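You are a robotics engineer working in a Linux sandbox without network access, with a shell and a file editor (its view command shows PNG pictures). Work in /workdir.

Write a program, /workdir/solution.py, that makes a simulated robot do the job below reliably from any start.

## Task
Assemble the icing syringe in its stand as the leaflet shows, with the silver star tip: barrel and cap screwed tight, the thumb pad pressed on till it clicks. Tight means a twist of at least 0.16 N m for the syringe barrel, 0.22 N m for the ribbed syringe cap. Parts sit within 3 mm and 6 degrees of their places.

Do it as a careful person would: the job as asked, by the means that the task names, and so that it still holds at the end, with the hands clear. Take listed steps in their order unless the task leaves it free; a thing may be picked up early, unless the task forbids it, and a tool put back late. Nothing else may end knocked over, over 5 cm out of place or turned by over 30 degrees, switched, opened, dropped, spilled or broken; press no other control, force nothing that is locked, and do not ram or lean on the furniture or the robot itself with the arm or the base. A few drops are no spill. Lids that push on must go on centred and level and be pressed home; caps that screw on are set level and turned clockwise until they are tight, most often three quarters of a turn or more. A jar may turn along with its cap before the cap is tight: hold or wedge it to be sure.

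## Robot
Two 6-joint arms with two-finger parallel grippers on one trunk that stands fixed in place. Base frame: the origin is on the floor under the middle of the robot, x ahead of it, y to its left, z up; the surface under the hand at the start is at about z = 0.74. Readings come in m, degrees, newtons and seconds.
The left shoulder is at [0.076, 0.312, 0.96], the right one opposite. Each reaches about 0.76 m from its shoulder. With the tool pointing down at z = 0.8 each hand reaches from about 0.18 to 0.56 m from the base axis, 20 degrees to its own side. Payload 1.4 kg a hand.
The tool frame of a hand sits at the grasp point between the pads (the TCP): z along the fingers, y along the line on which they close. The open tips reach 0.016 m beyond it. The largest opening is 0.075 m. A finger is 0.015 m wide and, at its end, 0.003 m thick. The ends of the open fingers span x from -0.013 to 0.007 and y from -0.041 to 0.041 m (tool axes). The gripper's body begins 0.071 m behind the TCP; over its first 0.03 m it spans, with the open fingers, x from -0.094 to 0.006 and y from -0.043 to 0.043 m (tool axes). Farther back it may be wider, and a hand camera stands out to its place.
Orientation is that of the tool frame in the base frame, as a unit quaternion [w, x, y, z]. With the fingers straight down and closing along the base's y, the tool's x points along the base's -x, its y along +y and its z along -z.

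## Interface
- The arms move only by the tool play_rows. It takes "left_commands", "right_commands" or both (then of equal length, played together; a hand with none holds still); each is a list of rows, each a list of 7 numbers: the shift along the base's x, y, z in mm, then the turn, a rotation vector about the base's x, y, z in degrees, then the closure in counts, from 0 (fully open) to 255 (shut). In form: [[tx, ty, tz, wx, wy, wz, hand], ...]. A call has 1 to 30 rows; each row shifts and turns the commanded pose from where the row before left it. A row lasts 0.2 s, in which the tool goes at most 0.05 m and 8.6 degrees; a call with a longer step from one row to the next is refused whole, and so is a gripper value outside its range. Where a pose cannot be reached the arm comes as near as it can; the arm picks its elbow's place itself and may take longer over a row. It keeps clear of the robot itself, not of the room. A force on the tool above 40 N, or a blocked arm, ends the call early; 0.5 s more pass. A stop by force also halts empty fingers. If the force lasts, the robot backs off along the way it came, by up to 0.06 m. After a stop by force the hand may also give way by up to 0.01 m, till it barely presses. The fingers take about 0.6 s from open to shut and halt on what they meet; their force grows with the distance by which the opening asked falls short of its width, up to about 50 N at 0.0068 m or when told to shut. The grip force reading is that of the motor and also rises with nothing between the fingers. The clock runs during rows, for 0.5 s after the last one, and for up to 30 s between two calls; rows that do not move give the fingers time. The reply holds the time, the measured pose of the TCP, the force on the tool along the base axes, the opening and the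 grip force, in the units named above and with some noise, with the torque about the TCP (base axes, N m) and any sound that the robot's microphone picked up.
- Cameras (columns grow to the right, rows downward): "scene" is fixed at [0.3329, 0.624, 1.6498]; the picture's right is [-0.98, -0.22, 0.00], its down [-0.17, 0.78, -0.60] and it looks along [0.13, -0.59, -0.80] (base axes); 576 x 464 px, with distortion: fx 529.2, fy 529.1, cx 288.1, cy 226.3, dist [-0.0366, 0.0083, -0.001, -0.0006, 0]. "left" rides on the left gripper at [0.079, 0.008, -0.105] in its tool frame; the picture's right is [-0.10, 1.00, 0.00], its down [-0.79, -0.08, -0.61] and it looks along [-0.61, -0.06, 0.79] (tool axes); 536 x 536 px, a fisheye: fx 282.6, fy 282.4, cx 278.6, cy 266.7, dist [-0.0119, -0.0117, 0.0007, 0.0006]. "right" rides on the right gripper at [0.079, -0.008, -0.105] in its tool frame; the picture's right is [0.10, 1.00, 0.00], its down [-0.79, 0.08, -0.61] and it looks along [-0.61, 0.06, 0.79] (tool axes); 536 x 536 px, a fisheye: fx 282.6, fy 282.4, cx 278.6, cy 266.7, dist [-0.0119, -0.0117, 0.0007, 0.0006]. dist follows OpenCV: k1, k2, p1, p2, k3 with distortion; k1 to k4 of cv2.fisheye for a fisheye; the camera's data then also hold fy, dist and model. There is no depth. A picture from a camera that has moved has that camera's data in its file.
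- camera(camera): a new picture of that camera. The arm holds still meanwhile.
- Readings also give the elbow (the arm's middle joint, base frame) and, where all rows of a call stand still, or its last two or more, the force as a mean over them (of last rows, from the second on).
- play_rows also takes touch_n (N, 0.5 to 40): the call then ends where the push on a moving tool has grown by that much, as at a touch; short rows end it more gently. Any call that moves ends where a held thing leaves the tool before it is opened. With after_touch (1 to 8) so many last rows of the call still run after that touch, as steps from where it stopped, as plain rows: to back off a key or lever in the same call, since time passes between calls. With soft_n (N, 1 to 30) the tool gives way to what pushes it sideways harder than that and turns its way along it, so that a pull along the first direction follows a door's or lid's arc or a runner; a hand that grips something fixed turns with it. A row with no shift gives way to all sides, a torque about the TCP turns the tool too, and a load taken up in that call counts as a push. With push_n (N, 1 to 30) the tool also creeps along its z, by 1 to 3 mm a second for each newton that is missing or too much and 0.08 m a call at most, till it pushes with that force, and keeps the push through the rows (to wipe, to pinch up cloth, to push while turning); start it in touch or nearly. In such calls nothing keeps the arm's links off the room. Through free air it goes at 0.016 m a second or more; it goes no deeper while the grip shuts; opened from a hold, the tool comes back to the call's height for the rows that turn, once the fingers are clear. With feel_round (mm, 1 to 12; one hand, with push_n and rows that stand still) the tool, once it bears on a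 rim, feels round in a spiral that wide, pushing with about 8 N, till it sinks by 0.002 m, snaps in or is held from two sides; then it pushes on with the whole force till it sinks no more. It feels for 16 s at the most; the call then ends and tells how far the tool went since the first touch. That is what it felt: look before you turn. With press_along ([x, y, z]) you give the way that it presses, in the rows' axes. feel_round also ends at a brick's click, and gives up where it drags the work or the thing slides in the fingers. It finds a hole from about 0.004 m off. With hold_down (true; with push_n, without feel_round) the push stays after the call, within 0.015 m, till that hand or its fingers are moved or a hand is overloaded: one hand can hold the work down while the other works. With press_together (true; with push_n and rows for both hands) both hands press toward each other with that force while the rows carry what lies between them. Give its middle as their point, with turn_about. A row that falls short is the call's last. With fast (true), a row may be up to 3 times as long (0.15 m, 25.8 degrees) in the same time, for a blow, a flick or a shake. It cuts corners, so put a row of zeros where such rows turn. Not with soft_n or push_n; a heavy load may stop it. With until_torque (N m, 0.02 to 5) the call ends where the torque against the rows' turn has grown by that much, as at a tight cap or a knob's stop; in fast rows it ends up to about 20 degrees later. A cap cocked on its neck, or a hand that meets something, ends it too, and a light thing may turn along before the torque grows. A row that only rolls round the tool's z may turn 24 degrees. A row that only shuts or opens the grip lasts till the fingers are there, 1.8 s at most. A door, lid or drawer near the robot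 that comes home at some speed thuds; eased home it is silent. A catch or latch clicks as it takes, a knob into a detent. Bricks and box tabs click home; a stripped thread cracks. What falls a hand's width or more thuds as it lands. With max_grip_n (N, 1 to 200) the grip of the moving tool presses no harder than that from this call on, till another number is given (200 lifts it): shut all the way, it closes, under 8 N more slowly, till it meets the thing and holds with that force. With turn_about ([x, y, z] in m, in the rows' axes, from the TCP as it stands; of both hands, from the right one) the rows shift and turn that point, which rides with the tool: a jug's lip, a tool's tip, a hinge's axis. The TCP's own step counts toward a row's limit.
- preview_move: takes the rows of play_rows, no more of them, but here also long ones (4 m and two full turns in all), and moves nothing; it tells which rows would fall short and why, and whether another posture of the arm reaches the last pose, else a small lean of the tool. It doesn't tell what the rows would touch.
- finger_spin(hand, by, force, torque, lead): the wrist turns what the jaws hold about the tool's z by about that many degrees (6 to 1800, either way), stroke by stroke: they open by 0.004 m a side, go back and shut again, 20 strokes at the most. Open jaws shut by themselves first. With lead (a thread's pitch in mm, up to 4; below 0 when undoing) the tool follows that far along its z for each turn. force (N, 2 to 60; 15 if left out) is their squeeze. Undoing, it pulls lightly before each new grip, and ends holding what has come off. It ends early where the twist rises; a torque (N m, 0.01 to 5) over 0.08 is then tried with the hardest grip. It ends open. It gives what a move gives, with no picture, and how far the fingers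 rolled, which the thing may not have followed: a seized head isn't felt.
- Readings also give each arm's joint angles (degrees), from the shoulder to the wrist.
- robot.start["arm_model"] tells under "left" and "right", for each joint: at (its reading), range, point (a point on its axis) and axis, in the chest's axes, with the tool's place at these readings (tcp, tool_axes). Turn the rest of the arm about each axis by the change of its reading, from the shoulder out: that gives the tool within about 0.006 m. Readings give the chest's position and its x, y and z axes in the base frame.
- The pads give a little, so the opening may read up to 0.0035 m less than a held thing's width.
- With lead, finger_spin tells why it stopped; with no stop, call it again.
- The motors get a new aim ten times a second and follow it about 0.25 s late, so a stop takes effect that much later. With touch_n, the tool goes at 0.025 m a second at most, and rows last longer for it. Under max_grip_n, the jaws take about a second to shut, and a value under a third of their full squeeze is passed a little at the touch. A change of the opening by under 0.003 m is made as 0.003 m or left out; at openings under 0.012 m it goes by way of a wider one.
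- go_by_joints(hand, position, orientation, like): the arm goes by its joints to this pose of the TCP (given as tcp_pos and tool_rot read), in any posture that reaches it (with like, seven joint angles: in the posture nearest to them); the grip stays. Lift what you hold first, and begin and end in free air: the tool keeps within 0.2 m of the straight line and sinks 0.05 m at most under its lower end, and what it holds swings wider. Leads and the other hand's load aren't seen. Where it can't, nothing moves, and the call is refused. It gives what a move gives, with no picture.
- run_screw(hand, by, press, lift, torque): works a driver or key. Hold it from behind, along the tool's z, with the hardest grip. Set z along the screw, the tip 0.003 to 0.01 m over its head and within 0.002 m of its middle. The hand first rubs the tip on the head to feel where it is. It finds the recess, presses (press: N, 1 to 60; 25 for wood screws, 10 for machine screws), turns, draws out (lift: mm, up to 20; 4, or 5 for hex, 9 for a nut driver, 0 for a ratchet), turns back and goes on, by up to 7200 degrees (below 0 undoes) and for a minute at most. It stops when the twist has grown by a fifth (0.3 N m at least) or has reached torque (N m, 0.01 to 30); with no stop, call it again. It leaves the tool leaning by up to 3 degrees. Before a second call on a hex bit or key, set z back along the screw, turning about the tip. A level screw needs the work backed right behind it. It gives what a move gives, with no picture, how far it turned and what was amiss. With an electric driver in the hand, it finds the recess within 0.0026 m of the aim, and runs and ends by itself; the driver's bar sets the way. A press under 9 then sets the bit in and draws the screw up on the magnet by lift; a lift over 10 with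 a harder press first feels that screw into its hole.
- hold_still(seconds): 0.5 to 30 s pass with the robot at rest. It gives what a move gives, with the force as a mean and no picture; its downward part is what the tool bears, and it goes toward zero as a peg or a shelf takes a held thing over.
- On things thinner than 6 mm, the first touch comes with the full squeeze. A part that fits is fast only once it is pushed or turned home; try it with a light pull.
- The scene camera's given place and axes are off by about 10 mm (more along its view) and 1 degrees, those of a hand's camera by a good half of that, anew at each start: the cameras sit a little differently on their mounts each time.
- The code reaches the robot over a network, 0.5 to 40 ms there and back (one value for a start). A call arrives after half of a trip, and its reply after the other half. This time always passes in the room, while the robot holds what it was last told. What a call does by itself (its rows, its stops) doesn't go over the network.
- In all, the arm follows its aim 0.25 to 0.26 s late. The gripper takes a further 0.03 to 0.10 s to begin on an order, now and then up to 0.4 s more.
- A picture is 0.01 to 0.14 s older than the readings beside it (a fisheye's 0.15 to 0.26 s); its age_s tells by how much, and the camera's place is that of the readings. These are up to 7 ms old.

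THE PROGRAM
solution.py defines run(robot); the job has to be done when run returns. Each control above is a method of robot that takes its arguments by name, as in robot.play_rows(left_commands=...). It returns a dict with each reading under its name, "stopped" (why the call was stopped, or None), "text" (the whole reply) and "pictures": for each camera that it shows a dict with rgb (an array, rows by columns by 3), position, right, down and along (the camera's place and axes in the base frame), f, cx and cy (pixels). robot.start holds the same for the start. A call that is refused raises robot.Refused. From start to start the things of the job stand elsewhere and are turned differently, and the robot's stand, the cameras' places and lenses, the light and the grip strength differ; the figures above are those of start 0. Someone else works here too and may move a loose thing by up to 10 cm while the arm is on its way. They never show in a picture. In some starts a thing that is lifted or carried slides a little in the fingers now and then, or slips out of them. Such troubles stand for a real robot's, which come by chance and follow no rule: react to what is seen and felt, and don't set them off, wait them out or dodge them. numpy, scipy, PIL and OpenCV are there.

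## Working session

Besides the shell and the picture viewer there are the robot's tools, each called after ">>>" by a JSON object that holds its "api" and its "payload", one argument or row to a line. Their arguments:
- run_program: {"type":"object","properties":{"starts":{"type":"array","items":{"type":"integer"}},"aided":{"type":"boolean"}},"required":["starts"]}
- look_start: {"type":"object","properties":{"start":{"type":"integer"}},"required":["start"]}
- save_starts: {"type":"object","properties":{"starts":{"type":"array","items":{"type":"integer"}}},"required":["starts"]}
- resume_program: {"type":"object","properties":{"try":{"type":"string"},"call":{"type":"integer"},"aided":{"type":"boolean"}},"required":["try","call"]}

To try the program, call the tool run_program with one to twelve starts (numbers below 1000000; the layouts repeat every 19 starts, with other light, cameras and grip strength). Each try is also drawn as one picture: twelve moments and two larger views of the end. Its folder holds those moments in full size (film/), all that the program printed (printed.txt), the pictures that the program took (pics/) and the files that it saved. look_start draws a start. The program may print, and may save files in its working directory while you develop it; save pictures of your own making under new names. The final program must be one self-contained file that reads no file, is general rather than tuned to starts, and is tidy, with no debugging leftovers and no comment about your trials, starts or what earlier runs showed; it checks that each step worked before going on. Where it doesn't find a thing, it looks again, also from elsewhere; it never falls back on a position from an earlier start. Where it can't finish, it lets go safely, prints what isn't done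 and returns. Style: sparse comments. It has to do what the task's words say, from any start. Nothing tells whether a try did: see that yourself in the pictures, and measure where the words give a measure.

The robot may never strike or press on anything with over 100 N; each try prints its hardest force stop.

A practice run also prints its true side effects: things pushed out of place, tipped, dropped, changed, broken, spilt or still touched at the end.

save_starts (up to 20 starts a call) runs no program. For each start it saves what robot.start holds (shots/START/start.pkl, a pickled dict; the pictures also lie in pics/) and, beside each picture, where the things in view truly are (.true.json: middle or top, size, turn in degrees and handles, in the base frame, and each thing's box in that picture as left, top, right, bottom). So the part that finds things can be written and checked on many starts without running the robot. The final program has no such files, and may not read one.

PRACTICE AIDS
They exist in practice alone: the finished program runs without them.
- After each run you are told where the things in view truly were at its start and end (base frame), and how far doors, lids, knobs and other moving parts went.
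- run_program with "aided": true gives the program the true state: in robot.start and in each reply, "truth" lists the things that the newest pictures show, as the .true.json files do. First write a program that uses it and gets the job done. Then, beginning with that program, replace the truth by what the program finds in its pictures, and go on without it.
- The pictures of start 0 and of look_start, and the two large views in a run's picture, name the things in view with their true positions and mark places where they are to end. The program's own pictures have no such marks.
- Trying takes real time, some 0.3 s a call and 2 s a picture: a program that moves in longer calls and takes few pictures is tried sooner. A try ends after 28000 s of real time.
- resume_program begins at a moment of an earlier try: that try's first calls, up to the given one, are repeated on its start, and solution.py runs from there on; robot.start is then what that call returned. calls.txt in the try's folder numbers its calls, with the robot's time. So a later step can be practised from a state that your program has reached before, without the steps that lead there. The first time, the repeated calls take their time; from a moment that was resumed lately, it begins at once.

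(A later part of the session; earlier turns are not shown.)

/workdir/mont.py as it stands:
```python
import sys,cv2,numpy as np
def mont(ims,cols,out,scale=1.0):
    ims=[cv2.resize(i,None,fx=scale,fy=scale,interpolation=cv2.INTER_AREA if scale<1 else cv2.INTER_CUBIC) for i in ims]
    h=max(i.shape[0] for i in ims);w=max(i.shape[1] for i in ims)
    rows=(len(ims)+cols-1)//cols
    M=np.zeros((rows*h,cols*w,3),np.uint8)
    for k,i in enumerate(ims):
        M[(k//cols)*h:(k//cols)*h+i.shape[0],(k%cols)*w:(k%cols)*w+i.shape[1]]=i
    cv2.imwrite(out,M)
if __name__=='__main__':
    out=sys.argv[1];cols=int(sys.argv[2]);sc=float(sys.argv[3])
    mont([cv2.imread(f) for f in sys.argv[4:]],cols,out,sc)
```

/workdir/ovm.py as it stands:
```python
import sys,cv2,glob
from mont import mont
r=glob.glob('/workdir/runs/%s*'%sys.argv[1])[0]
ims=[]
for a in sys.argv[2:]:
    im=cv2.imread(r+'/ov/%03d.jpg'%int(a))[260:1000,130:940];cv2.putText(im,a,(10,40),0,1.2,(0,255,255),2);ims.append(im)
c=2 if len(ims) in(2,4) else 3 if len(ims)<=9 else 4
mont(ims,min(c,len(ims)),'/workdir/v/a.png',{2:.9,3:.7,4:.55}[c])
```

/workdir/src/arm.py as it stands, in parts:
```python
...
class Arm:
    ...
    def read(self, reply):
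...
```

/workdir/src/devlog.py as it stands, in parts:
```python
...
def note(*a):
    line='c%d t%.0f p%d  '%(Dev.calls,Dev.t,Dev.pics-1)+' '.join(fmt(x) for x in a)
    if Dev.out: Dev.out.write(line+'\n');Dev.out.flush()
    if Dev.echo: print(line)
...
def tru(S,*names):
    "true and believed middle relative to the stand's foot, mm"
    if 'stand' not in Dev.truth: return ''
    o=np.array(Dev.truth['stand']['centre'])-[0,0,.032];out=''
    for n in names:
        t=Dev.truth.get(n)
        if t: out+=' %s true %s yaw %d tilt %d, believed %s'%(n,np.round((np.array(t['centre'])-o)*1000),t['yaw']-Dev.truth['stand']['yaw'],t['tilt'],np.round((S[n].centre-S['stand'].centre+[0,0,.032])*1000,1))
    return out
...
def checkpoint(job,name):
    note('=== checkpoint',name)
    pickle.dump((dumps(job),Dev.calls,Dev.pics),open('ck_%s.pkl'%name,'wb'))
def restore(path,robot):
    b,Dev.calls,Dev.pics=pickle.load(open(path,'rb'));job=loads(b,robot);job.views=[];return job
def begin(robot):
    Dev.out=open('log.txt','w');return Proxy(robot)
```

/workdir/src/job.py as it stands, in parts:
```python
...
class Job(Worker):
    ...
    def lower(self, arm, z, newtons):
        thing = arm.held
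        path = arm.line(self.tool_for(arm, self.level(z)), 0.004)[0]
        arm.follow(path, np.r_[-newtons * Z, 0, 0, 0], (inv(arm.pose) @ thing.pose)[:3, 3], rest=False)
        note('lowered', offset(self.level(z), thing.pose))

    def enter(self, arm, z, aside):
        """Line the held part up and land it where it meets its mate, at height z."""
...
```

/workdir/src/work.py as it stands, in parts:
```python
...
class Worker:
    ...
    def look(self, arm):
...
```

```bash
cd /workdir && cat src/geo.py src/belief.py src/grasp.py
```

```text
import cv2
import numpy as np
from scipy import ndimage
from scipy.linalg import block_diag
from scipy.spatial.transform import Rotation

X, Y, Z = np.eye(3)
DOWN = np.diag([-1.0, 1.0, -1.0])
rad, deg, norm = np.radians, np.degrees, np.linalg.norm


def unit(v):
    v = np.asarray(v, float)
    return v / np.maximum(norm(v, axis=-1, keepdims=True), 1e-12)


def rot(v):
    return Rotation.from_rotvec(v).as_matrix()


def rotvec(R):
    return Rotation.from_matrix(R).as_rotvec()


def spin(axis, angle):
    K, a = np.cross(np.eye(3), axis), np.asarray(angle)[..., None, None]
    return np.eye(3) + np.sin(a) * K + (1 - np.cos(a)) * (K @ K)


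def angle(a, b):
    return deg(np.arccos(np.clip(np.sum(unit(a) * unit(b), -1), -1, 1)))


def align(a, b):
    """The least rotation that takes direction a to direction b."""
    c = np.cross(a, b)
    if norm(c) < 1e-9:
        c = np.cross(a, X if abs(a[0]) < 0.9 else Y)
    return rot(unit(c) * rad(angle(a, b)))


def pose(R=np.eye(3), p=(0, 0, 0)):
    R, p = np.asarray(R, float), np.asarray(p, float)
    T = np.zeros(np.broadcast_shapes(R.shape[:-2], p.shape[:-1]) + (4, 4))
    T[..., :3, :3], T[..., :3, 3], T[..., 3, 3] = R, p, 1
    return T


def inv(T):
    R = np.swapaxes(T[..., :3, :3], -1, -2)
    return pose(R, -(R @ T[..., :3, 3:])[..., 0])


def apply(T, P):
    return np.asarray(P) @ np.swapaxes(T[..., :3, :3], -1, -2) + (T[:3, 3] if T.ndim == 2 else T[..., None, :3, 3])


def shifted(T, d):
    return pose(T[..., :3, :3], T[..., :3, 3] + d)


def nudged(T, d):
    """T shifted by d[:3] and turned about its own origin by d[3:], both in the outer frame."""
    return pose(rot(d[3:]) @ T[:3, :3], T[:3, 3] + d[:3])


def offset(A, B):
    """The nudge that takes pose A to pose B."""
    return np.r_[B[:3, 3] - A[:3, 3], rotvec(B[:3, :3] @ A[:3, :3].T)]


def leaning(heading, lean, roll=0.0):
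    """Tool axes with the fingers leaning from straight down toward a heading (degrees)."""
    return spin(Z, rad(heading)) @ spin(Y, -rad(lean)) @ DOWN @ spin(Z, rad(roll))


def twists(R, p):
    """Shifts along the axes R and turns about them at p, as motions of the whole space."""
    return np.block([[R, np.cross(p, R.T).T], [np.zeros((3, 3)), R]])


def ramp(x, a, b):
    return np.float32(np.clip((x - a) / (b - a), 0, 1))


def spread(mm, degrees):
    """Standard deviations of a pose."""
    return np.r_[np.ones(3) * mm / 1000, np.ones(3) * rad(degrees)]


def grid(*axes):
    return np.stack(np.meshgrid(*axes, indexing='ij'), -1).reshape(-1, len(axes))
from parts import *
from hand import *


class Belief:
    """One Gaussian over the errors of the arms and the poses of the things."""

    def __init__(self):
        self.x, self.P = np.zeros(0), np.zeros((0, 0))

    def claim(self, sigma):
        self.x, self.P = np.r_[self.x, 0 * sigma], block_diag(self.P, np.diag(sigma ** 2))
        return slice(len(self.x) - len(sigma), len(self.x))

    def fade(self, slot, keep, sigma):
        self.x[slot] *= keep
        self.P[slot] *= np.reshape(keep, (-1, 1))
        self.P[:, slot] *= keep
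        self.P[slot, slot] += np.diag(sigma ** 2)


class Thing:
    def __init__(self, name, shape, belief):
        self.name, self.shape, self.belief = name, shape, belief
        self.colour = COLOURS.get(name)
        self.middle = shape.box.mean(0)
        self.size = norm(shape.skin - self.middle, axis=1).max()
        self.height = shape.box[1, 2]
        self.slot = belief.claim(np.zeros(6))
        self.base = self.parent = None
        self.fixed = False

    @property
    def known(self):
        return self.base is not None

    def put(self, T, sigma, parent=None):
        """Set the pose, given in the room's frame. The thing then rides on its parent, a thing or an arm."""
        self.parent = parent
        self.base = (T if parent is None else inv(parent.pose) @ T) @ pose(p=self.middle)
        self.belief.fade(self.slot, 0, sigma)

    def loosen(self, sigma):
        self.belief.fade(self.slot, 1, sigma)

    @property
    def pose(self):
        T = nudged(self.base, self.belief.x[self.slot]) @ pose(p=-self.middle)
        return T if self.parent is None else self.parent.pose @ T

    @property
    def centre(self):
        return apply(self.pose, self.middle)

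    def jacobian(self):
        J = np.zeros((6, len(self.belief.x))) if self.parent is None else self.parent.jacobian()
        J[:, self.slot] = twists(np.eye(3) if self.parent is None else self.parent.pose[:3, :3], self.centre)
        return J


class Sighting:
    """The edges of one solid in one picture."""

    def __init__(self, view, thing, screens=()):
        self.view, self.thing, self.screens = view, thing, screens
        self.eye, self.reach, self.score, self.count = None, 40.0, 0.0, 0.0

    def outline(self, T, C):
        """The contour points in view, found anew when the viewpoint has changed."""
        C = inv(T) @ C
        if self.eye is None or angle(C[:3, 3] - self.thing.middle, self.eye - self.thing.middle) > 0.7:
            self.eye, shape = C[:3, 3], self.thing.shape
            points = shape.contours(self.eye)
            uv = self.view.lens.project(apply(inv(C), points[0]))
            keep = np.zeros(len(uv), bool) if not len(uv) else sample(self.view.free, uv)[0] > 0.5
            if self.thing.name == 'table':
                keep &= points[3] == 0
            for hides in self.screens:
                if keep.any():
                    keep[keep] = ~hides(apply(T, points[0][keep]), apply(T, self.eye))
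            self.points = [v[keep] for v in points]
            self.weight = np.minimum(1, 0.11 * shape.step / norm(self.points[0] - self.eye, axis=1))
            self.count = self.weight.sum()
        return self.points

    def measure(self, T, C, reach, play=1):
        """What the edges say about the solid's motion, as information on a twist of the room's frame."""
        points = self.outline(T, C)
        if self.count < 4:
            self.score = 0.0
            return np.zeros((6, 6)), np.zeros(6)
        P, gain, shift, merit = self.view.edges(inv(T) @ C, points, reach, self.view.cue(self.thing.colour))
        P, gain = apply(T, P), gain @ T[:3, :3].T
        self.rows = np.c_[gain, np.cross(P, gain)]
        plain = points[3] != 1
        weight = self.weight * merit * np.where(plain, 1, 0.6 if reach < 4 else 0.1)
        H, g = normal_equations(self.rows, shift, weight, reach)
        centre = apply(T, self.thing.middle)
        A = twists(np.eye(3), centre) * spread(0.7 * norm(centre - C[:3, 3]), 0.1)
        K = np.linalg.inv(np.eye(6) + H @ A @ A.T)
        left = shift - self.rows @ np.linalg.solve(H + np.linalg.inv(play ** 2 * A @ A.T), g)
        self.score = np.average(np.minimum(merit / 0.3, 1) * np.exp(-left ** 2), weights=self.weight * (plain + 0.3))
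        return K @ H, K @ g


def screen(thing):
    """A test for which points the thing hides from an eye."""
    back, shape = inv(thing.pose), thing.shape
    return lambda P, eye: shape.hides(apply(back, P), apply(back, eye))


def overlap(a, b, eye):
    near = [max(norm(t.centre - eye), t.size) for t in (a, b)]
    return angle(a.centre - eye, b.centre - eye) < deg(np.arcsin(a.size / near[0]) + np.arcsin(b.size / near[1]))


def absorb(belief, arm, sightings):
    """Update the belief from one picture. Things that do not show where they are expected are left out."""
    x0, P0 = belief.x.copy(), belief.P
    P, used = P0, list(sightings)
    for turn in range(14):
        C, moves = arm.pose @ arm.mount, arm.jacobian()
        H, g, before = np.zeros_like(P0), np.zeros_like(x0), belief.x
        for s in used:
            T, J = s.thing.pose, s.thing.jacobian() - moves
            if turn == 0:
                s.measure(T, C, 2)
            if s.count >= 4:
                doubt = np.sqrt(np.mean(np.sum(s.rows @ (J @ P @ J.T) * s.rows, 1)))
                s.reach = np.clip(2.5 * doubt, max(2, 0.6 * s.reach if turn else 3), s.reach)
                h, b = s.measure(T, C, s.reach)
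                trust = 1 if s.thing.colour or s.reach < 6 else 0.3
                H, g = H + trust * J.T @ h @ J, g + trust * J.T @ b
        P = np.linalg.solve(np.eye(len(x0)) + P0 @ H, P0)
        step = x0 + P @ (g + H @ (before - x0)) - before
        belief.x = before + step
        if all(s.reach == 2 for s in used if s.count >= 4):
            good = [s for s in used if s.score > 0.3]
            if len(good) == len(used) and step @ H @ step < 3:
                break
            used = good
    belief.P = (P + P.T) / 2
from route import *

# Where a part can be held: half width, lower and upper end (mm), and the turns about its axis.
BANDS = {'stand': [(32.1, 52, 64, [0])],
         'nose': [(20, 0, 19.7, [0]), (16.7, 19.7, 29.9, [0, 20, 40])],
         'tip': [(12, 44.1, 53, [0]), (9, 28, 44, [0])],
         'barrel': [(22, 0, 92, [0]), (19.4, 92.3, 112, [0])],
         'roll': [(16, 4, 58, [0])],
         'plunger': [(6, 9, 76, [0])],
         'grip': [(25.5, 0, 9, [-45, -30, -15, 0, 15, 30, 45])],
         'cap': [(24.5, 0, 17, [0])],
         'pad': [(16, 10.2, 19.9, [0]), (8.8, 0, 6, [0])]}
FOLD = {'nose': 6, 'grip': 2}
PLAY, BACK, NEVER = 0.014, pose(p=[0, 0, -0.045]), 99.0


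def likenesses(thing):
    """The turns that leave a part looking the same."""
    fold = FOLD.get(thing.name, 24)
    return pose(spin(Z, np.arange(fold) * 2 * np.pi / fold))


def grasps(thing):
    """Poses of the tool in the part's frame, with the width held and a cost for how insecure the hold is."""
    found = []
    for r, z0, z1, turns in BANDS[thing.name]:
        heights = np.linspace(z0 + 2, z1 - 1, int(np.clip((z1 - z0) / 9, 3, 8)))
        lean, h, depth, turn = grid(np.arange(-180, 180, 12), heights, (3, 10, 13)[:2 + (z1 - z0 < 12)], turns).T
        R = leaning(turn, lean)
        G = pose(R, (np.outer(h, Z) - depth[:, None] * R[:, :, 2]) / 1000)
        x, _, z = apply(inv(G), np.outer(np.linspace(z0, z1, 60), Z) / 1000).T * 1000
        hold = np.clip(np.minimum.reduce([7 - x, 15.5 - z, 0.7 * (x - z + 19), z + 25]), 0, 6).mean(0) * (z1 - z0)
        P, width = apply(inv(G), thing.shape.skin[:500]), np.full(len(G), r / 500)
        wide = abs(P[..., 1]) > r / 1000 + 0.001
        clear = np.where(wide, hand_distance(P, r / 500) - 0.003, hand_distance(P, 1) - 0.012).min(1) > 0
        cost = 10 / (hold + 1e-3) + 3 * abs(h / 1000 - thing.middle[2])
        found.append([v[clear & (hold > 9)] for v in (G, width, cost)])
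    return [np.concatenate(v) for v in zip(*found)]


def effort(room, T, gap, rise, fine=0.1):
    """A cost for having the tool at each pose, leaving other things aside. It must be able to back off and to rise."""
    arm, cost = room.arm, np.full(T.shape[:-2], NEVER)
    ok = T[..., 2, 3] - 0.11 * T[..., 2, 2] > TABLE + 0.04
    q, slack = arm.solve(T[ok])
    ok[ok] = slack > 3
    T, q, gap = T[ok], q[slack > 3], np.broadcast_to(gap, ok.shape)[ok]
    if len(T):
        slack = np.minimum.reduce([slack[slack > 3] - 2, arm.solve(shifted(T, rise * Z))[1], arm.solve(T @ BACK)[1] + 3])
        shut, wide = hand_corners(0), hand_corners(1) - hand_corners(0)
        heights = [room.height(apply(T, shut[part] + wide[part] * gap[:, None, None])) for part in (slice(22), slice(22, None))]
        sloping = deg(np.arccos(np.clip(-T[:, 2, 2], -1, 1))) / 90
        cost[ok] = np.where((slack > 1) & (heights[0] > 0.0015) & (heights[1] > 0.005),
                            1.5 / (abs(slack) + 1) + 0.0004 / (abs(heights[0]) + 0.0005) + 0.003 / (abs(heights[1]) + 0.001)
                            + 0.6 * sloping ** 2 + 0.25 * q[:, 4] ** 2 + 0.02 * q[:, 5] ** 2
                            + fine * np.minimum(q[:, 2] - 0.1, 0) ** 2, NEVER)
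    return cost


def crowding(room, T, gap):
    """A cost for how near the hand comes to other things at each pose and on its way there."""
    gap = np.reshape(gap, (-1, 1))
    near = [room.around(T @ pose(p=[0, 0, -back]), gap) - back / 12 for back in (0, 0.02, 0.045)]
    near = np.minimum(np.min(near, 0), room.tree.query(link_points(room.arm, room.arm.solve(T)[0]))[0].min(1) - 0.05)
    return np.where(near > 0.0015, 0.004 / (abs(near) + 0.001), NEVER)


def cheapest(room, T, gap, cost):
    """The index and cost of the best pose once other things are counted in."""
    T, gap, order = T.reshape(-1, 4, 4), np.broadcast_to(gap, cost.shape).ravel(), np.argsort(cost, axis=None)
    best = NEVER, 0
    for i in range(0, min(len(order), 2400), 60):
        some = order[i:i + 60]
        if cost.flat[some[0]] + 0.1 > best[0]:
            break
        total = cost.flat[some] + crowding(room, T[some], gap[some])
        best = min(best, (total.min(), some[np.argmin(total)]))
    return best[0], np.unravel_index(best[1], cost.shape)


class Plan:
    """How to get a part from where it is to one of its goal poses, with a fresh grip on the way if need be."""
    LYING = {'tip': 82, 'plunger': 99, 'barrel': 90, 'roll': 90}
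    REGRIP = 0.6

    def __init__(self, scene, thing, goals, rise, steepest=180):
        self.scene, self.thing, self.goals, self.rise, self.steepest = scene, thing, goals, rise, steepest
        self.rooms = {arm: Room(scene, arm, [thing], False) for arm in scene.arms}
        self.G, self.width, self.insecure = grasps(thing)
        self.turns = likenesses(thing)
        self.value = {arm: self.to_goal(arm) for arm in scene.arms}
        self.stops = None

    def tools(self, poses, G):
        return (np.reshape(poses, (-1, 1, 1, 4, 4)) @ self.turns) @ G[:, None]

    def to_goal(self, arm):
        """The cost of reaching the goal with each grasp."""
        value, usable = np.full(len(self.G), NEVER), np.flatnonzero(angle(self.G[:, :3, 2], -Z) <= self.steepest)
        T = np.swapaxes(self.tools(self.goals, self.G[usable]), 0, 1).reshape(len(usable), -1, 4, 4)
        cost = effort(self.rooms[arm], T, self.width[usable, None] + PLAY, self.rise, 1.5)
        T, cost = T[np.arange(len(T)), cost.argmin(1)], cost.min(1)
        usable, T, cost = (v[cost < NEVER] for v in (usable, T, cost))
        if len(usable):
            value[usable] = 1.5 * cost + crowding(self.rooms[arm], T, self.width[usable] + PLAY) + self.insecure[usable]
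        return value

    def find_stops(self):
        """Poses in which the part could be put down, and what it costs to go on from each."""
        poses, extra = [], []
        for spot in free_spots(self.scene, self.thing):
            rests = [(0, a) for a in range(0, 360 // len(self.turns), 15)] * (self.thing.name != 'tip')
            rests += [(self.LYING[self.thing.name], a) for a in range(0, 360, 30)] if self.thing.name in self.LYING else []
            for tilt, turn in rests:
                R = spin(Z, rad(turn)) @ spin(Y, rad(tilt))
                poses.append(pose(R, spot - [*(R @ self.thing.middle)[:2], (self.thing.shape.P @ R[2]).min()]))
                extra.append(self.REGRIP + tilt / 150)
        self.stops = np.array(poses)
        visits = {arm: effort(room, self.tools(self.stops, self.G), self.width[:, None] + PLAY, 0.03).min(2)
                  for arm, room in self.rooms.items()}
        for _ in range(2):
            self.onward = extra + np.min([(visits[arm] + self.value[arm]).min(1) for arm in visits], 0)
            for arm in visits:
                self.value[arm] = np.minimum(self.value[arm], (visits[arm].T + self.onward).min(1) + self.insecure)

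    def pick(self):
        """The arm, grasp and width for taking the part up."""
        T, options = self.tools(self.thing.pose, self.G)[0], []
        for arm, room in self.rooms.items():
            gap = self.width[:, None] + PLAY
            cost, (c, k) = cheapest(room, T, gap, effort(room, T, gap, 0.03) + self.value[arm][:, None])
            options.append((cost, arm, self.turns[k] @ self.G[c], self.width[c]))
        cost, *best = min(options, key=lambda o: o[0])
        if cost > 2.6 and self.stops is None:
            self.find_stops()
            return self.pick()
        if cost >= NEVER:
            raise Stuck('no way to take the %s' % self.thing.name)
        self.cost = cost
        return best

    def place(self, arm):
        """Where to take the part as it is now held, and whether that is its goal."""
        G, room, gap = (inv(self.thing.pose) @ arm.pose)[None], self.rooms[arm], arm.gap + PLAY
        options = [(NEVER, None, False)]
        if angle(G[0, :3, 2], -Z) <= self.steepest + 7:
            T = self.tools(self.goals, G)
            cost, (i, _, k) = cheapest(room, T, gap, 1.5 * effort(room, T, gap, self.rise, 1.5))
            options.append((cost, self.goals[i] @ self.turns[k], True))
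        if options[-1][0] > 2.6:
            if self.stops is None:
                self.find_stops()
            T = self.tools(self.stops, G)
            cost, (i, _, k) = cheapest(room, T, gap, effort(room, T, gap, 0.03) + self.onward[:, None, None])
            options.append((cost + self.REGRIP, self.stops[i] @ self.turns[k], False))
        self.cost, *best = min(options, key=lambda o: o[0])
        return best


def free_spots(scene, thing, wishes=((0.33, 0.12), (0.34, -0.24), (0.34, 0.3), (0.44, 0.04))):
    """For each wish, the nearest level spot with room around it."""
    board, size = scene['board'].pose[:3, 3], min(thing.size, 0.06)
    spots = grid(np.arange(max(0.27, board[0] - 0.31 + size), 0.56, 0.01), np.arange(-0.45, 0.45, 0.01), [TABLE])
    beside = (abs(spots - board)[:, :2] - scene['board'].shape.box[1, :2]).max(1)
    spots[beside < 0, 2] = BOARD
    others = [apply(t.pose, t.shape.skin[:200]) for t in scene.things.values()
              if t.known and t is not thing and t.name not in ('table', 'board')]
    room = cKDTree(np.concatenate(others)[:, :2]).query(spots[:, :2])[0] - size
    cramped = 3 * np.maximum(0.06 - room, 0) + 9 * ((abs(beside) < size + 0.008) | (room < 0.02))
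    return [spots[np.argmin(norm(spots[:, :2] - wish, axis=1) + cramped)] for wish in wishes]
```

```bash
cd /workdir && cat src/route.py src/hand.py; ./lg.sh 025 | tail -30; cat lg.sh
```

```text
from arm import *
from scipy.spatial import cKDTree


class Stuck(Exception):
    """A step cannot be done, or did not work."""


def hand_skin(gap):
    t = np.linspace(0, 1, 6)[:, None, None]
    corners = hand_corners(gap)
    pieces = corners[:11], corners[11:22], corners[22:58:3], corners[58::4]
    return np.concatenate([corners] + [(P * t + np.roll(P, k, 0) * (1 - t))[1:-1].reshape(-1, 3) for P in pieces for k in (2, 4)])


def link_points(arm, q):
    joints = arm.links(q)[0]
    t = np.linspace(0, 1, 7)[:, None]
    return np.concatenate([joints[..., None, 2, :] * (1 - t) + joints[..., None, 3, :] * t, joints[..., None, 4, :]], -2)


class Room:
    """What one arm has to keep clear of."""

    def __init__(self, scene, arm, skip=(), partner=True):
        self.arm, self.board = arm, scene['board']
        things = [t for t in scene.things.values() if t.known and t.name not in ('table', 'board') and t is not arm.held
                  and t not in skip and (partner or t is not scene.other(arm).held)]
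        clouds = [apply(t.pose, np.r_[t.shape.skin[:int(t.size * 8000)], t.shape.P[::4]]) for t in things]
        clouds.append(grid([0.12, 0.16], np.arange(-0.45, 0.46, 0.025), np.arange(0.74, 0.92, 0.025)))
        self.cloud, self.links = np.concatenate(clouds), np.full((1, 3), 9.0)
        self.tree = cKDTree(self.cloud)
        if partner:
            other = scene.other(arm)
            self.add(apply(other.pose, hand_skin(other.gap)), link_points(other, other.q))

    def add(self, hand, links):
        self.cloud, self.links = np.r_[self.cloud, hand], np.r_[self.links, links]
        self.tree = cKDTree(self.cloud)

    def height(self, P):
        """How far the lowest of each set of points is from the board and the table."""
        beside = (abs(P - self.board.pose[:3, 3])[..., :2] - self.board.shape.box[1, :2]).max(-1)
        return np.minimum(P[..., 2] - TABLE, np.maximum(P[..., 2] - BOARD, beside - 0.002)).min(-1)

    def around(self, T, gap):
        """How far the hand at each pose is from other things."""
        middle = apply(T, np.array([[-0.02, 0, -0.07]]))[:, 0]
        cloud = self.cloud[cKDTree(middle).query(self.cloud, distance_upper_bound=0.19)[0] < 1]
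        room = hand_distance(apply(inv(T), self.links), gap).min(1) - 0.05
        if len(cloud):
            room = np.minimum(room, hand_distance(apply(np.float32(inv(T)), np.float32(cloud)), gap).min(1))
        return np.minimum(room, 0.05)

    def clearance(self, q):
        """The least distance of the arm and its load from everything else."""
        arm, T, links = self.arm, self.arm.links(q)[2], link_points(self.arm, q)
        rooms = [self.around(T, arm.gap), self.height(apply(T, hand_corners(arm.gap))), self.height(links) - 0.045,
                 self.tree.query(links, distance_upper_bound=0.1)[0].min(1) - 0.045,
                 norm(links[:, :, None] - self.links, axis=-1).min((1, 2)) - 0.11]
        if arm.held:
            P = apply(T @ inv(arm.pose) @ arm.held.pose, arm.held.shape.skin[:120])
            rooms += [self.height(P) - 0.002, self.tree.query(P, distance_upper_bound=0.05)[0].min(1) - 0.004]
        return np.min(rooms, 0)

    def route(self, goal):
        """Joint angles along a clear way to the goal."""
        arm, best = self.arm, (-1, None)
        ends = np.array([arm.q, goal])
        places, rooms = arm.links(ends)[2][:, :3, 3], 0.7 * self.clearance(ends) - 0.001
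        for stops in self.detours(goal):
            stops = np.clip([*stops, goal], *(arm.chain.range + [[0.03], [-0.03]]))
            path = np.concatenate([arm.sweep(b, a) for a, b in zip([arm.q, *stops], stops)])
            fine = np.concatenate([path, (path[1:] + path[:-1]) / 2])
            away = norm(arm.links(fine)[2][:, None, :3, 3] - places, axis=2)
            spare = np.min(self.clearance(fine) - np.minimum(0.025, (rooms + 0.25 * away).min(1)))
            best = max(best, (spare, path), key=lambda b: b[0])
            if spare > 0:
                break
        if best[0] < -0.008:
            raise Stuck('no clear way for the %s arm' % arm.side)
        return best[1]

    def detours(self, goal):
        arm = self.arm

        def above(q, rise):
            T = arm.links(q)[2]
            up, slack = arm.solve(shifted(T, rise * (Z + 0.3 * unit((arm.chain.base - T[:3, 3]) * [1, 1, 0]))))
            return up if slack > 0 else q + rise * np.array([0, -2.5, 0.5, 0, 0, 0])

        yield []
        for rise in (0.04, 0.08, 0.14, 0.2):
            first, last = above(arm.q, rise), above(goal, rise)
            yield from ([above((arm.q + goal) / 2, rise)], [first], [last], [first, last])
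        chance = np.random.default_rng(0)
        for _ in range(80):
            rises, t = chance.uniform(0, 0.15, 3), chance.uniform(0, 1, 6)
            between = arm.q * t + goal * (1 - t) + chance.normal(0, [0.2, 0.2, 0.2, 0.3, 0.2, 0])
            yield [above(q, rise) for q, rise in zip((arm.q, between, goal), rises)]
from view import *

OPEN = 0.075
MOUNTS = {'left': pose(rot(rad([-28.45, -31.3, 91.75])), [0.079, 0.0078, -0.1047]),
          'right': pose(rot(rad([-30.6, -27.7, 81.1])), [0.079, -0.0078, -0.1042])}
FINGER = np.array([[-43.5, 0, -40.4], [-17.8, 0, -0.7], [-4.2, 0, 15.1], [6.5, 0, 14.75], [6.9, 2.45, 14.5],
                   [7.1, 7.15, -12.5], [7.3, 22.8, -50.7]]) / 1000


def both_fingers(P, gap):
    P = P + [0, gap / 2, 0]
    return np.r_[P, P * [1, -1, 1]]


def hand_corners(gap):
    finger = np.array([[7, 0, 16], [7, 3, 16], [-6, 0, 16], [-6, 3, 16], [-18, 0, 0], [-18, 5, 0], [7, 24, -50],
                       [-55, 0, -33], [-55, 15, -33], [-94, 0, -48], [-94, 24, -50]]) / 1000
    a = np.arange(12) * np.pi / 6
    rings = [np.c_[r * np.cos(a) + x, r * np.sin(a), z + 0 * a] for x, r, z in
             ((-44, 51, -61), (-44, 35, -120), (-44, 35, -175), (82, 18, -108), (82, 18, -136))]
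    return np.r_[both_fingers(finger, gap), np.concatenate(rings) / 1000]


def hand_distance(P, gap, camera=True):
    """Roughly how far points in the tool's frame are from the hand."""
    x, y, z = np.moveaxis(np.float32(P) * 1000, -1, 0)
    y, r = abs(y) - gap * 500, np.hypot(x + 44, y)
    outer = np.minimum(y - 5.2 + 0.17 * z, 0.92 * (y - 2 + 0.42 * z))
    back = np.minimum(0.7 * (z - x - 20), 0.36 * (2.6 * z - x + 28))
    finger = np.maximum.reduce([-y, outer, y - 25, x - 7, back, -94 - x, z - 16, -70 - z])
    body = np.minimum(np.maximum.reduce([r - 51, z + 61, -101 - z]), np.maximum.reduce([r - 35, z + 70, -200 - z]))
    d = np.minimum(finger, body)
    if camera:
        d = np.minimum(d, norm(np.float32(P) * 1000 - np.float32([82, 0, -122]), axis=-1) - 20)
    return d / 1000


def hand_hides(P, eye, gap):
    """Which points the hand hides from another camera; all in the tool's frame."""
    d, t = unit(eye - P), np.full(len(P), 0.002)
    hidden = np.zeros(len(P), bool)
    for _ in range(14):
        step = hand_distance(P + t[:, None] * d, gap)
        hidden |= step < 0.0008
        t = np.minimum(t + np.maximum(step, 0.003), norm(eye - P, axis=1))
    return hidden


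def hand_mask(view, mount, gap):
    """Where the picture shows the hand that carries its camera."""
    end = [[-45, 0, -40], [-18, 0, -0.7], [-4, 0, 15], [7, 0, 15], [7, 2.5, 15], [7, 7.2, -12.5], [7, 0, -12.5]]
    root = [[7, 7.2, -12.5], [7, 0, -12.5], [-45, 0, -40], [7.5, 24, -50], [8, 25, -72], [8, 0, -72], [-60, 0, -72],
            [-60, 25, -72]]
    mask, t = np.zeros(view.free.shape, np.uint8), np.linspace(0, 1, 5)[:, None, None, None]
    for piece in (end, root):
        for P in np.split(both_fingers(np.array(piece) / 1000, gap), 2):
            P = (P * t + P[:, None] * (1 - t)).reshape(-1, 3)
            cv2.fillConvexPoly(mask, cv2.convexHull(np.int32(view.lens.project(apply(inv(mount), P)))), 1)
    uv = view.lens.project(apply(inv(mount), [[0.008, y, -0.062] for y in np.linspace(-0.062, 0.062, 15)]))
    cv2.fillPoly(mask, [np.int32(np.r_[uv, [[uv[-1, 0], 600], [uv[0, 0], 600]]])], 1)
    return cv2.dilate(mask, np.ones((5, 5), np.uint8))


def fit_mount(views, side):
    """The camera's true place on the hand, from the outline of the open fingers."""
    sides = np.array([[0, -1, 0], [0, -1, 0], [0, -1, 1], [0, 0, 1], [0, 1, 0], [0, 1, 0]], float)
    P, tangent, out = [], [], []
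    for a, b, facing in zip(FINGER, FINGER[1:], sides):
        n = max(2, int(norm(b - a) / 0.0015))
        P += list(a + np.outer((np.arange(n) + 0.5) / n, b - a))
        tangent, out = tangent + [unit(b - a)] * n, out + [facing] * n
    outline = [both_fingers(np.array(P), OPEN), both_fingers(np.array(tangent), 0), both_fingers(np.array(out), 0),
               np.zeros(2 * len(P), int)]
    x, sigma = np.zeros(6), spread(5, 0.4)
    for reach in (25, 25, 20, 12, 8, 6, 4, 3, 2, 2, 2):
        C, H, g = nudged(MOUNTS[side], x), np.diag(sigma ** -2), -x / sigma ** 2
        for view in views:
            P, gain, shift, weight = view.edges(C, outline, reach, ramp(view.image.max(2), 85, 55))
            h, b = normal_equations(-np.c_[gain, np.cross(P - C[:3, 3], gain)], shift, weight, reach)
            H, g = H + h, g + b
        x += np.linalg.solve(H, g)
    return nudged(MOUNTS[side], x)
c62 t125 p23 === checkpoint nose
c62 t125 p23 pick tip left 1.575 beta 0 [0. 0. 0.062]
c69 t135 p26 at grasp [-2.1 -0.5 -0.5 | -0.1 0.3 -0.1]
c73 t138 p26 settled [-1.5 -0.1 0.1 | -0.2 0.2 0.0]
c74 t140 p26 gap 0.0223 0.024 21.6
c76 t141 p27 in hand [-1.1 -0.1 0.5 | 0.2 0.9 -0.0] gap 0.0223
c76 t141 p27 place True 0.6325
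c79 t149 p28 before [-0.6 -3.3 13.5 | -0.9 0.2 -0.0] tip true [ 0. -2. 124.] yaw -261 tilt 1 believed [ -0.5 -2.7 124. ]
c81 t151 p29 before [1.2 -2.0 9.6 | -1.4 -0.7 0.1] tip true [ 1. -1. 120.] yaw -261 tilt 2 believed [ 0.9 -1.3 120.1]
c89 t158 p29 landed [-1.1 2.2 -5.7 | 0.7 0.5 -0.4]
c90 t160 p29 lowered [-2.5 -0.4 -4.7 | 0.3 0.3 -0.2]
c94 t164 p30 DONE tip tip true [ 0. 0. 68.] yaw -261 tilt 0 believed [-0.3 0.1 68. ]
c94 t164 p30 === checkpoint tip
c94 t164 p30 pick barrel left 3.144 beta 84 [-0.003 0. 0.1113]
c102 t180 p33 at grasp [-1.8 0.1 -1.6 | 0.2 0.6 -0.3]
c106 t183 p33 settled [0.3 0.5 -0.3 | 0.2 0.1 -0.4]
c107 t184 p33 gap 0.0384 0.0388 24.2
c109 t186 p34 in hand [1.5 -1.1 -0.4 | -0.1 0.4 -0.6] gap 0.0384
c109 t186 p34 place False 2.6
c114 t198 p36 above [-1.6 2.3 2.2 | 0.8 0.2 0.1]
c115 t200 p36 down [-0.5 -0.5 0.4 | -0.1 -0.0 -0.2]
c119 t204 p37 left [-1.4 -0.4 0.1 | -0.1 0.2 -0.1]
c119 t204 p37 pick barrel right 0.4634 beta 0 [0. 0. 0.0629]
c128 t226 p40 at grasp [0.6 0.3 -0.3 | 0.2 0.0 0.3]
c128 t226 p40 settled [0.6 0.3 -0.3 | 0.2 0.0 0.3]
c129 t228 p40 gap 0.0433 0.044 23.7
c131 t230 p41 in hand [0.3 -0.3 0.5 | 0.3 0.1 0.0] gap 0.0433
c131 t230 p41 place True 0.2471
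c132 t234 p41 === checkpoint overbarrel
c133 t234 p42 barrel true [ -2. 1. 163.] yaw -53 tilt 1 believed [ -2.9 0.8 164.1]
#!/bin/bash
# lg.sh run [from] : short log
grep -v -e ' see ' -e rivals -e '\[\[' -e ' follow ' -e ' settle ' runs/$1*/log.txt | cut -c1-${2:-170} | sed 's/, / /g;s/  */ /g'; tail -4 runs/$1*/printed.txt
```

View /workdir/runs/025_start1/film.png

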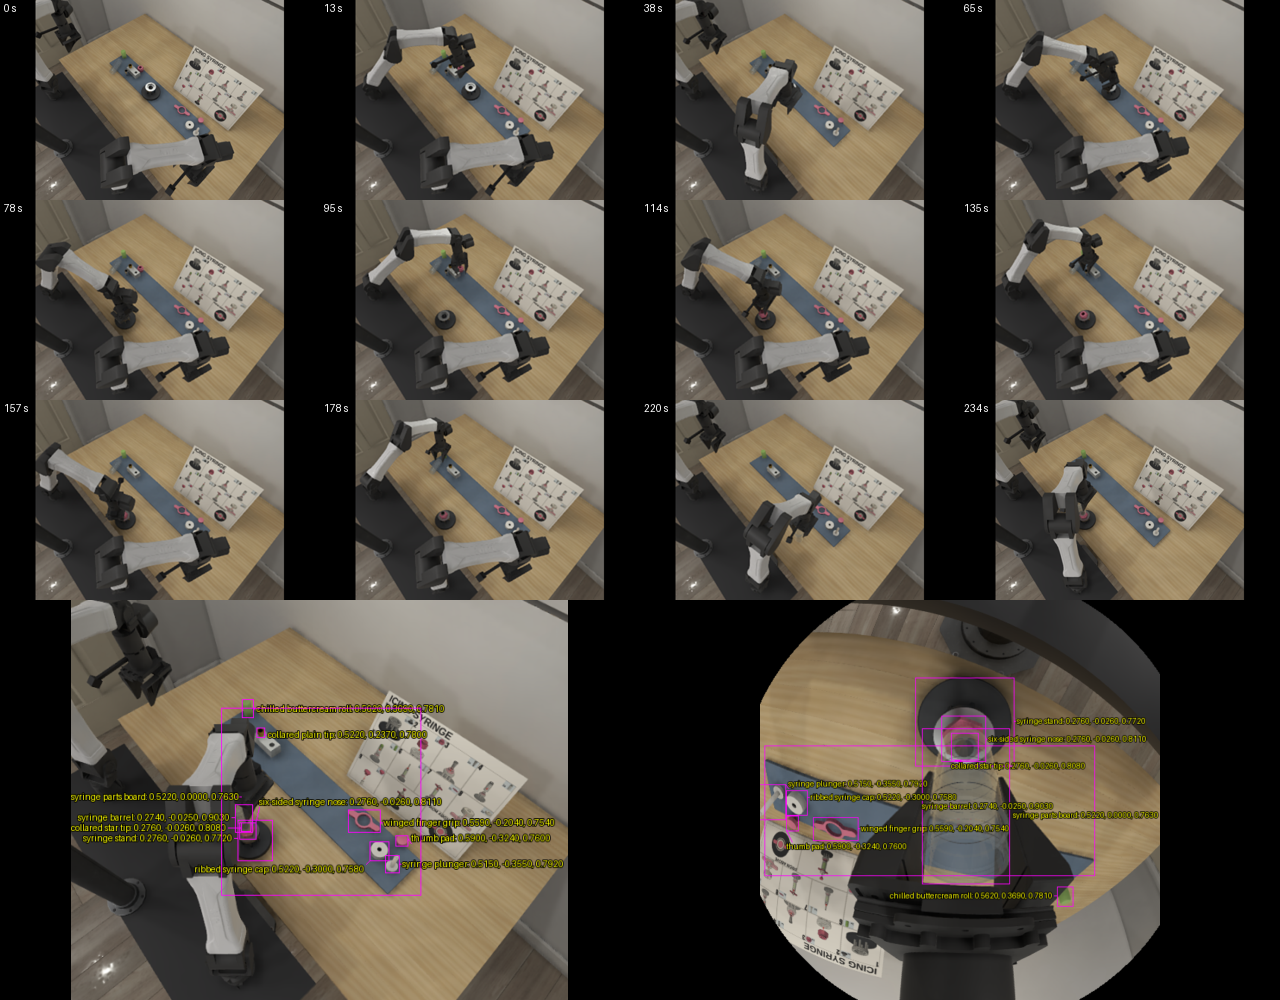

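```bash
cd /workdir && cat > solution.py <<'E'
import sys,os
os.environ['OMP_NUM_THREADS']=os.environ['OPENBLAS_NUM_THREADS']='1'
sys.path[:0]=['/workdir/src']
from devlog import *
from job import *
def run(robot):
    robot=begin(robot)
    w=restore('/workdir/runs/025_start1/ck_overbarrel.pkl',robot);w.__class__=Job
    arm=w.scene.arms[1];b=w.scene['barrel']
    note('q',deg(arm.q).round(1).tolist())
    w.enter(arm,0.086,(0,0))
    w.look(arm);note(tru(w.scene,'barrel'))
    w.lower(arm,0.076,3)
    w.look(arm);note(tru(w.scene,'barrel'),'q',deg(arm.q).round(1).tolist())
    checkpoint(w,'onnose')
    r=robot.finger_spin(hand=arm.side,by=120,force=20,torque=0.3,lead=3);arm.read(r)
    note(r['text'])
    w.look(arm);note(tru(w.scene,'barrel','nose','stand'),'q',deg(arm.q).round(1).tolist())
    r=robot.finger_spin(hand=arm.side,by=720,force=20,torque=0.3,lead=3);arm.read(r)
    note(r['text'])
    w.look(arm);note(tru(w.scene,'barrel','nose','stand'),'q',deg(arm.q).round(1).tolist())
E
```

```text
(no output)
```

>>> {"api": "resume_program", "payload": {
  "try": "runs/025_start1",
  "call": 132,
  "aided": true
}}

```text
start 1: the program ran to its end; ended at 302 s after 12 calls; force stops 0; side effects: syringe barrel is still touched; picture: runs/026_start1/film.png
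truly, at the start (base frame, m): syringe stand middle [0.507, 0.015, 0.782], turned -179.0 degrees; six-sided syringe nose middle [0.573, 0.199, 0.765], turned 12.0 degrees; collared star tip middle [0.477, 0.221, 0.776], turned 9.0 degrees; chilled buttercream roll middle [0.562, 0.369, 0.781], turned -111.0 degrees; syringe plunger middle [0.515, -0.355, 0.792], turned 176.0 degrees; winged finger grip middle [0.559, -0.204, 0.754], turned -79.0 degrees; syringe barrel middle [0.46, 0.32, 0.772], turned 109.0 degrees; ribbed syringe cap middle [0.522, -0.3, 0.758], turned -90.0 degrees; thumb pad middle [0.59, -0.324, 0.76], turned -45.0 degrees; collared plain tip middle [0.522, 0.237, 0.781], turned -90.0 degrees
truly, at the end (base frame, m): syringe stand middle [0.276, -0.026, 0.772], turned 121.0 degrees; six-sided syringe nose middle [0.277, -0.026, 0.812], turned -59.0 degrees; collared star tip middle [0.277, -0.026, 0.809], turned -145.0 degrees; chilled buttercream roll middle [0.562, 0.369, 0.781], turned -111.0 degrees; syringe plunger middle [0.515, -0.355, 0.792], turned 176.0 degrees; winged finger grip middle [0.559, -0.204, 0.754], turned -79.0 degrees; syringe barrel middle [0.279, -0.025, 0.881], turned 8.0 degrees; ribbed syringe cap middle [0.522, -0.3, 0.758], turned -90.0 degrees; thumb pad middle [0.59, -0.324, 0.76], turned -45.0 degrees; syringe parts board middle [0.522, 0.0, 0.763], turned -90.0 degrees; collared plain tip middle [0.522, 0.237, 0.78], turned -90.0 degrees
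```

```bash
cd /workdir && grep -v -e ' see ' runs/026*/log.txt | cut -c1-330; tail -3 runs/026*/printed.txt; python ovm.py 026 44 45 46 47
```

```text
c132 t0 p41  q [48.7, 25.6, -1.3, -25.6, 1.2, -32.1]
c133 t0 p42  before [-3.3 0.1 22.1 | -0.4 0.3 -0.1]  barrel true [ -2.   1. 163.] yaw -53 tilt 1, believed [ -2.9   0.8 164.1]
c134 t237 p42        follow r 4 miss [0.04, 0.18, 0.12, -0.18, 0.06, 0.12] way [-1, -1, 1, -1, 0, 1] F [0.1, 1.2, -0.8]
c134 t237 p42        settle [0.1 -0.5 1.6 | 0.1 -0.1 -0.2]
c135 t237 p43  before [1.7 3.3 8.5 | 1.2 -1.1 0.3]  barrel true [  1.   3. 150.] yaw -52 tilt 1, believed [  0.7   2.5 150.5]
c136 t239 p43        follow r 2 miss [-0.02, 0.12, 0.1, -0.13, -0.0, 0.05] way [-1, 1, 0, 0, 0, -1] F [0.1, -0.9, -0.6]
c136 t239 p43        settle [-0.3 -0.0 1.1 | 0.1 -0.1 -0.0]
c137 t240 p43  landed [-0.8 -0.4 -1.1 | -0.0 0.2 0.1]
c138 t240 p44   barrel true [  1.   0. 141.] yaw -52 tilt 0, believed [  0.6   0.7 140.9]
c139 t242 p44        follow r 3 miss [0.01, -0.65, -0.97, 1.39, -0.09, 0.02] way [-1, 1, 1, -1, 1, 0] F [0.6, 1.0, 13.9]
c139 t242 p44  lowered [0.5 0.2 8.0 | 0.1 -0.2 0.0]
c140 t242 p45   barrel true [  0.   0. 141.] yaw -53 tilt 0, believed [-1.000e-01  2.000e-01  1.404e+02] q [48.2, 26.3, 3.1, -31.5, 1.5, -31.6]
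c140 t242 p45  === checkpoint onnose
c141 t274 p45     TEXT finger_spin the arm has no room for the strokes fingers rolled: 63.0 / strokes: 4 / stopped: the arm has no room for the strokes
c141 t274 p45  t: 274.2
left_tcp_pos: [0.279, 0.4331, 0.9708]
left_tool_rot: [0.01, -0.161, 0.987, 0.006]
left_force: [0.2, 0.5, 0.5]
left_wrist_torque: [-0.04, 0.02, -0.01]
left_finger_gap: 0.0544
left_grasp_force: 0.1
left_joint angles: [-29.3, 4.8, 0.0, 101.5, 72.5, 90.2, -10.8]
left_elbow: [0.097, 0.3211, 1.2231]
right_tcp_pos: [0.2743, -0.023, 0.8771]
right_tool_rot: [-0.021, 0.591, 0.806, -0.004]
right_force: [2.7, 3.1, 0.2]
right_wrist_torque: [-0.05, 0.03, 0.02]
right_finger_gap: 0.0439
right_grasp_force: 19.9
right_joint angles: [44.7, 17.1, 0.0, 109.1, 54.6, 87.7, 117.2]
right_elbow: [0.129, -0.2309, 1.2118]
chest position: [0.0, -0.0, 0.9601]
chest axes: [[1.0, 0.0, 0.0], [0.0, 1.0, 0.0], [0.0, 0.0, 1.0]]
fingers rolled: 63.0
strokes: 4
stopped: the arm has no room for the strokes
c142 t274 p46   barrel true [  0.   0. 141.] yaw -111 tilt 0, believed [ 1.000e-01 -2.600e+00  1.282e+02] nose true [ 0.  0. 71.] yaw -180 tilt 0, believed [-0.2  0.1 70.3] stand true [ 0.  0. 32.] yaw 0 tilt 0, believed [ 0.  0. 32.] q [44.7, 17.1, 19.1, -35.4, 2.3, -117.2]
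c143 t302 p46     TEXT finger_spin the arm has no room for the strokes fingers rolled: 3.0 / strokes: 3 / stopped: the arm has no room for the strokes
c143 t302 p46  t: 301.9
left_tcp_pos: [0.2791, 0.4333, 0.9708]
left_tool_rot: [0.01, -0.161, 0.987, 0.006]
left_force: [-0.3, 0.9, 0.0]
left_wrist_torque: [-0.02, 0.0, 0.01]
left_finger_gap: 0.0544
left_grasp_force: 0.1
left_joint angles: [-29.3, 4.8, 0.0, 101.5, 72.4, 90.2, -10.8]
left_elbow: [0.097, 0.3211, 1.2231]
right_tcp_pos: [0.2771, -0.0218, 0.8768]
right_tool_rot: [-0.024, 0.593, 0.805, 0.0]
right_force: [1.9, 2.5, 1.0]
right_wrist_torque: [-0.04, -0.02, 0.05]
right_finger_gap: 0.0433
right_grasp_force: 18.9
right_joint angles: [44.4, 17.2, 0.0, 109.1, 54.0, 87.3, 117.1]
right_elbow: [0.13, -0.2311, 1.212]
chest position: [0.0, -0.0, 0.9601]
chest axes: [[1.0, 0.0, 0.0], [0.0, 1.0, 0.0], [0.0, 0.0, 1.0]]
fingers rolled: 3.0
strokes: 3
stopped: the arm has no room for the strokes
c144 t302 p47   barrel true [  3.   1. 141.] yaw -113 tilt 2, believed [  2.6  -1.4 127.8] nose true [ 1.  0. 72.] yaw -180 tilt 2, believed [-0.1  0.  70.4] stand true [ 0.  0. 32.] yaw 0 tilt 0, believed [ 0.  0. 32.] q [44.4, 17.2, 19.1, -36.0, 2.7, -117.1]
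```

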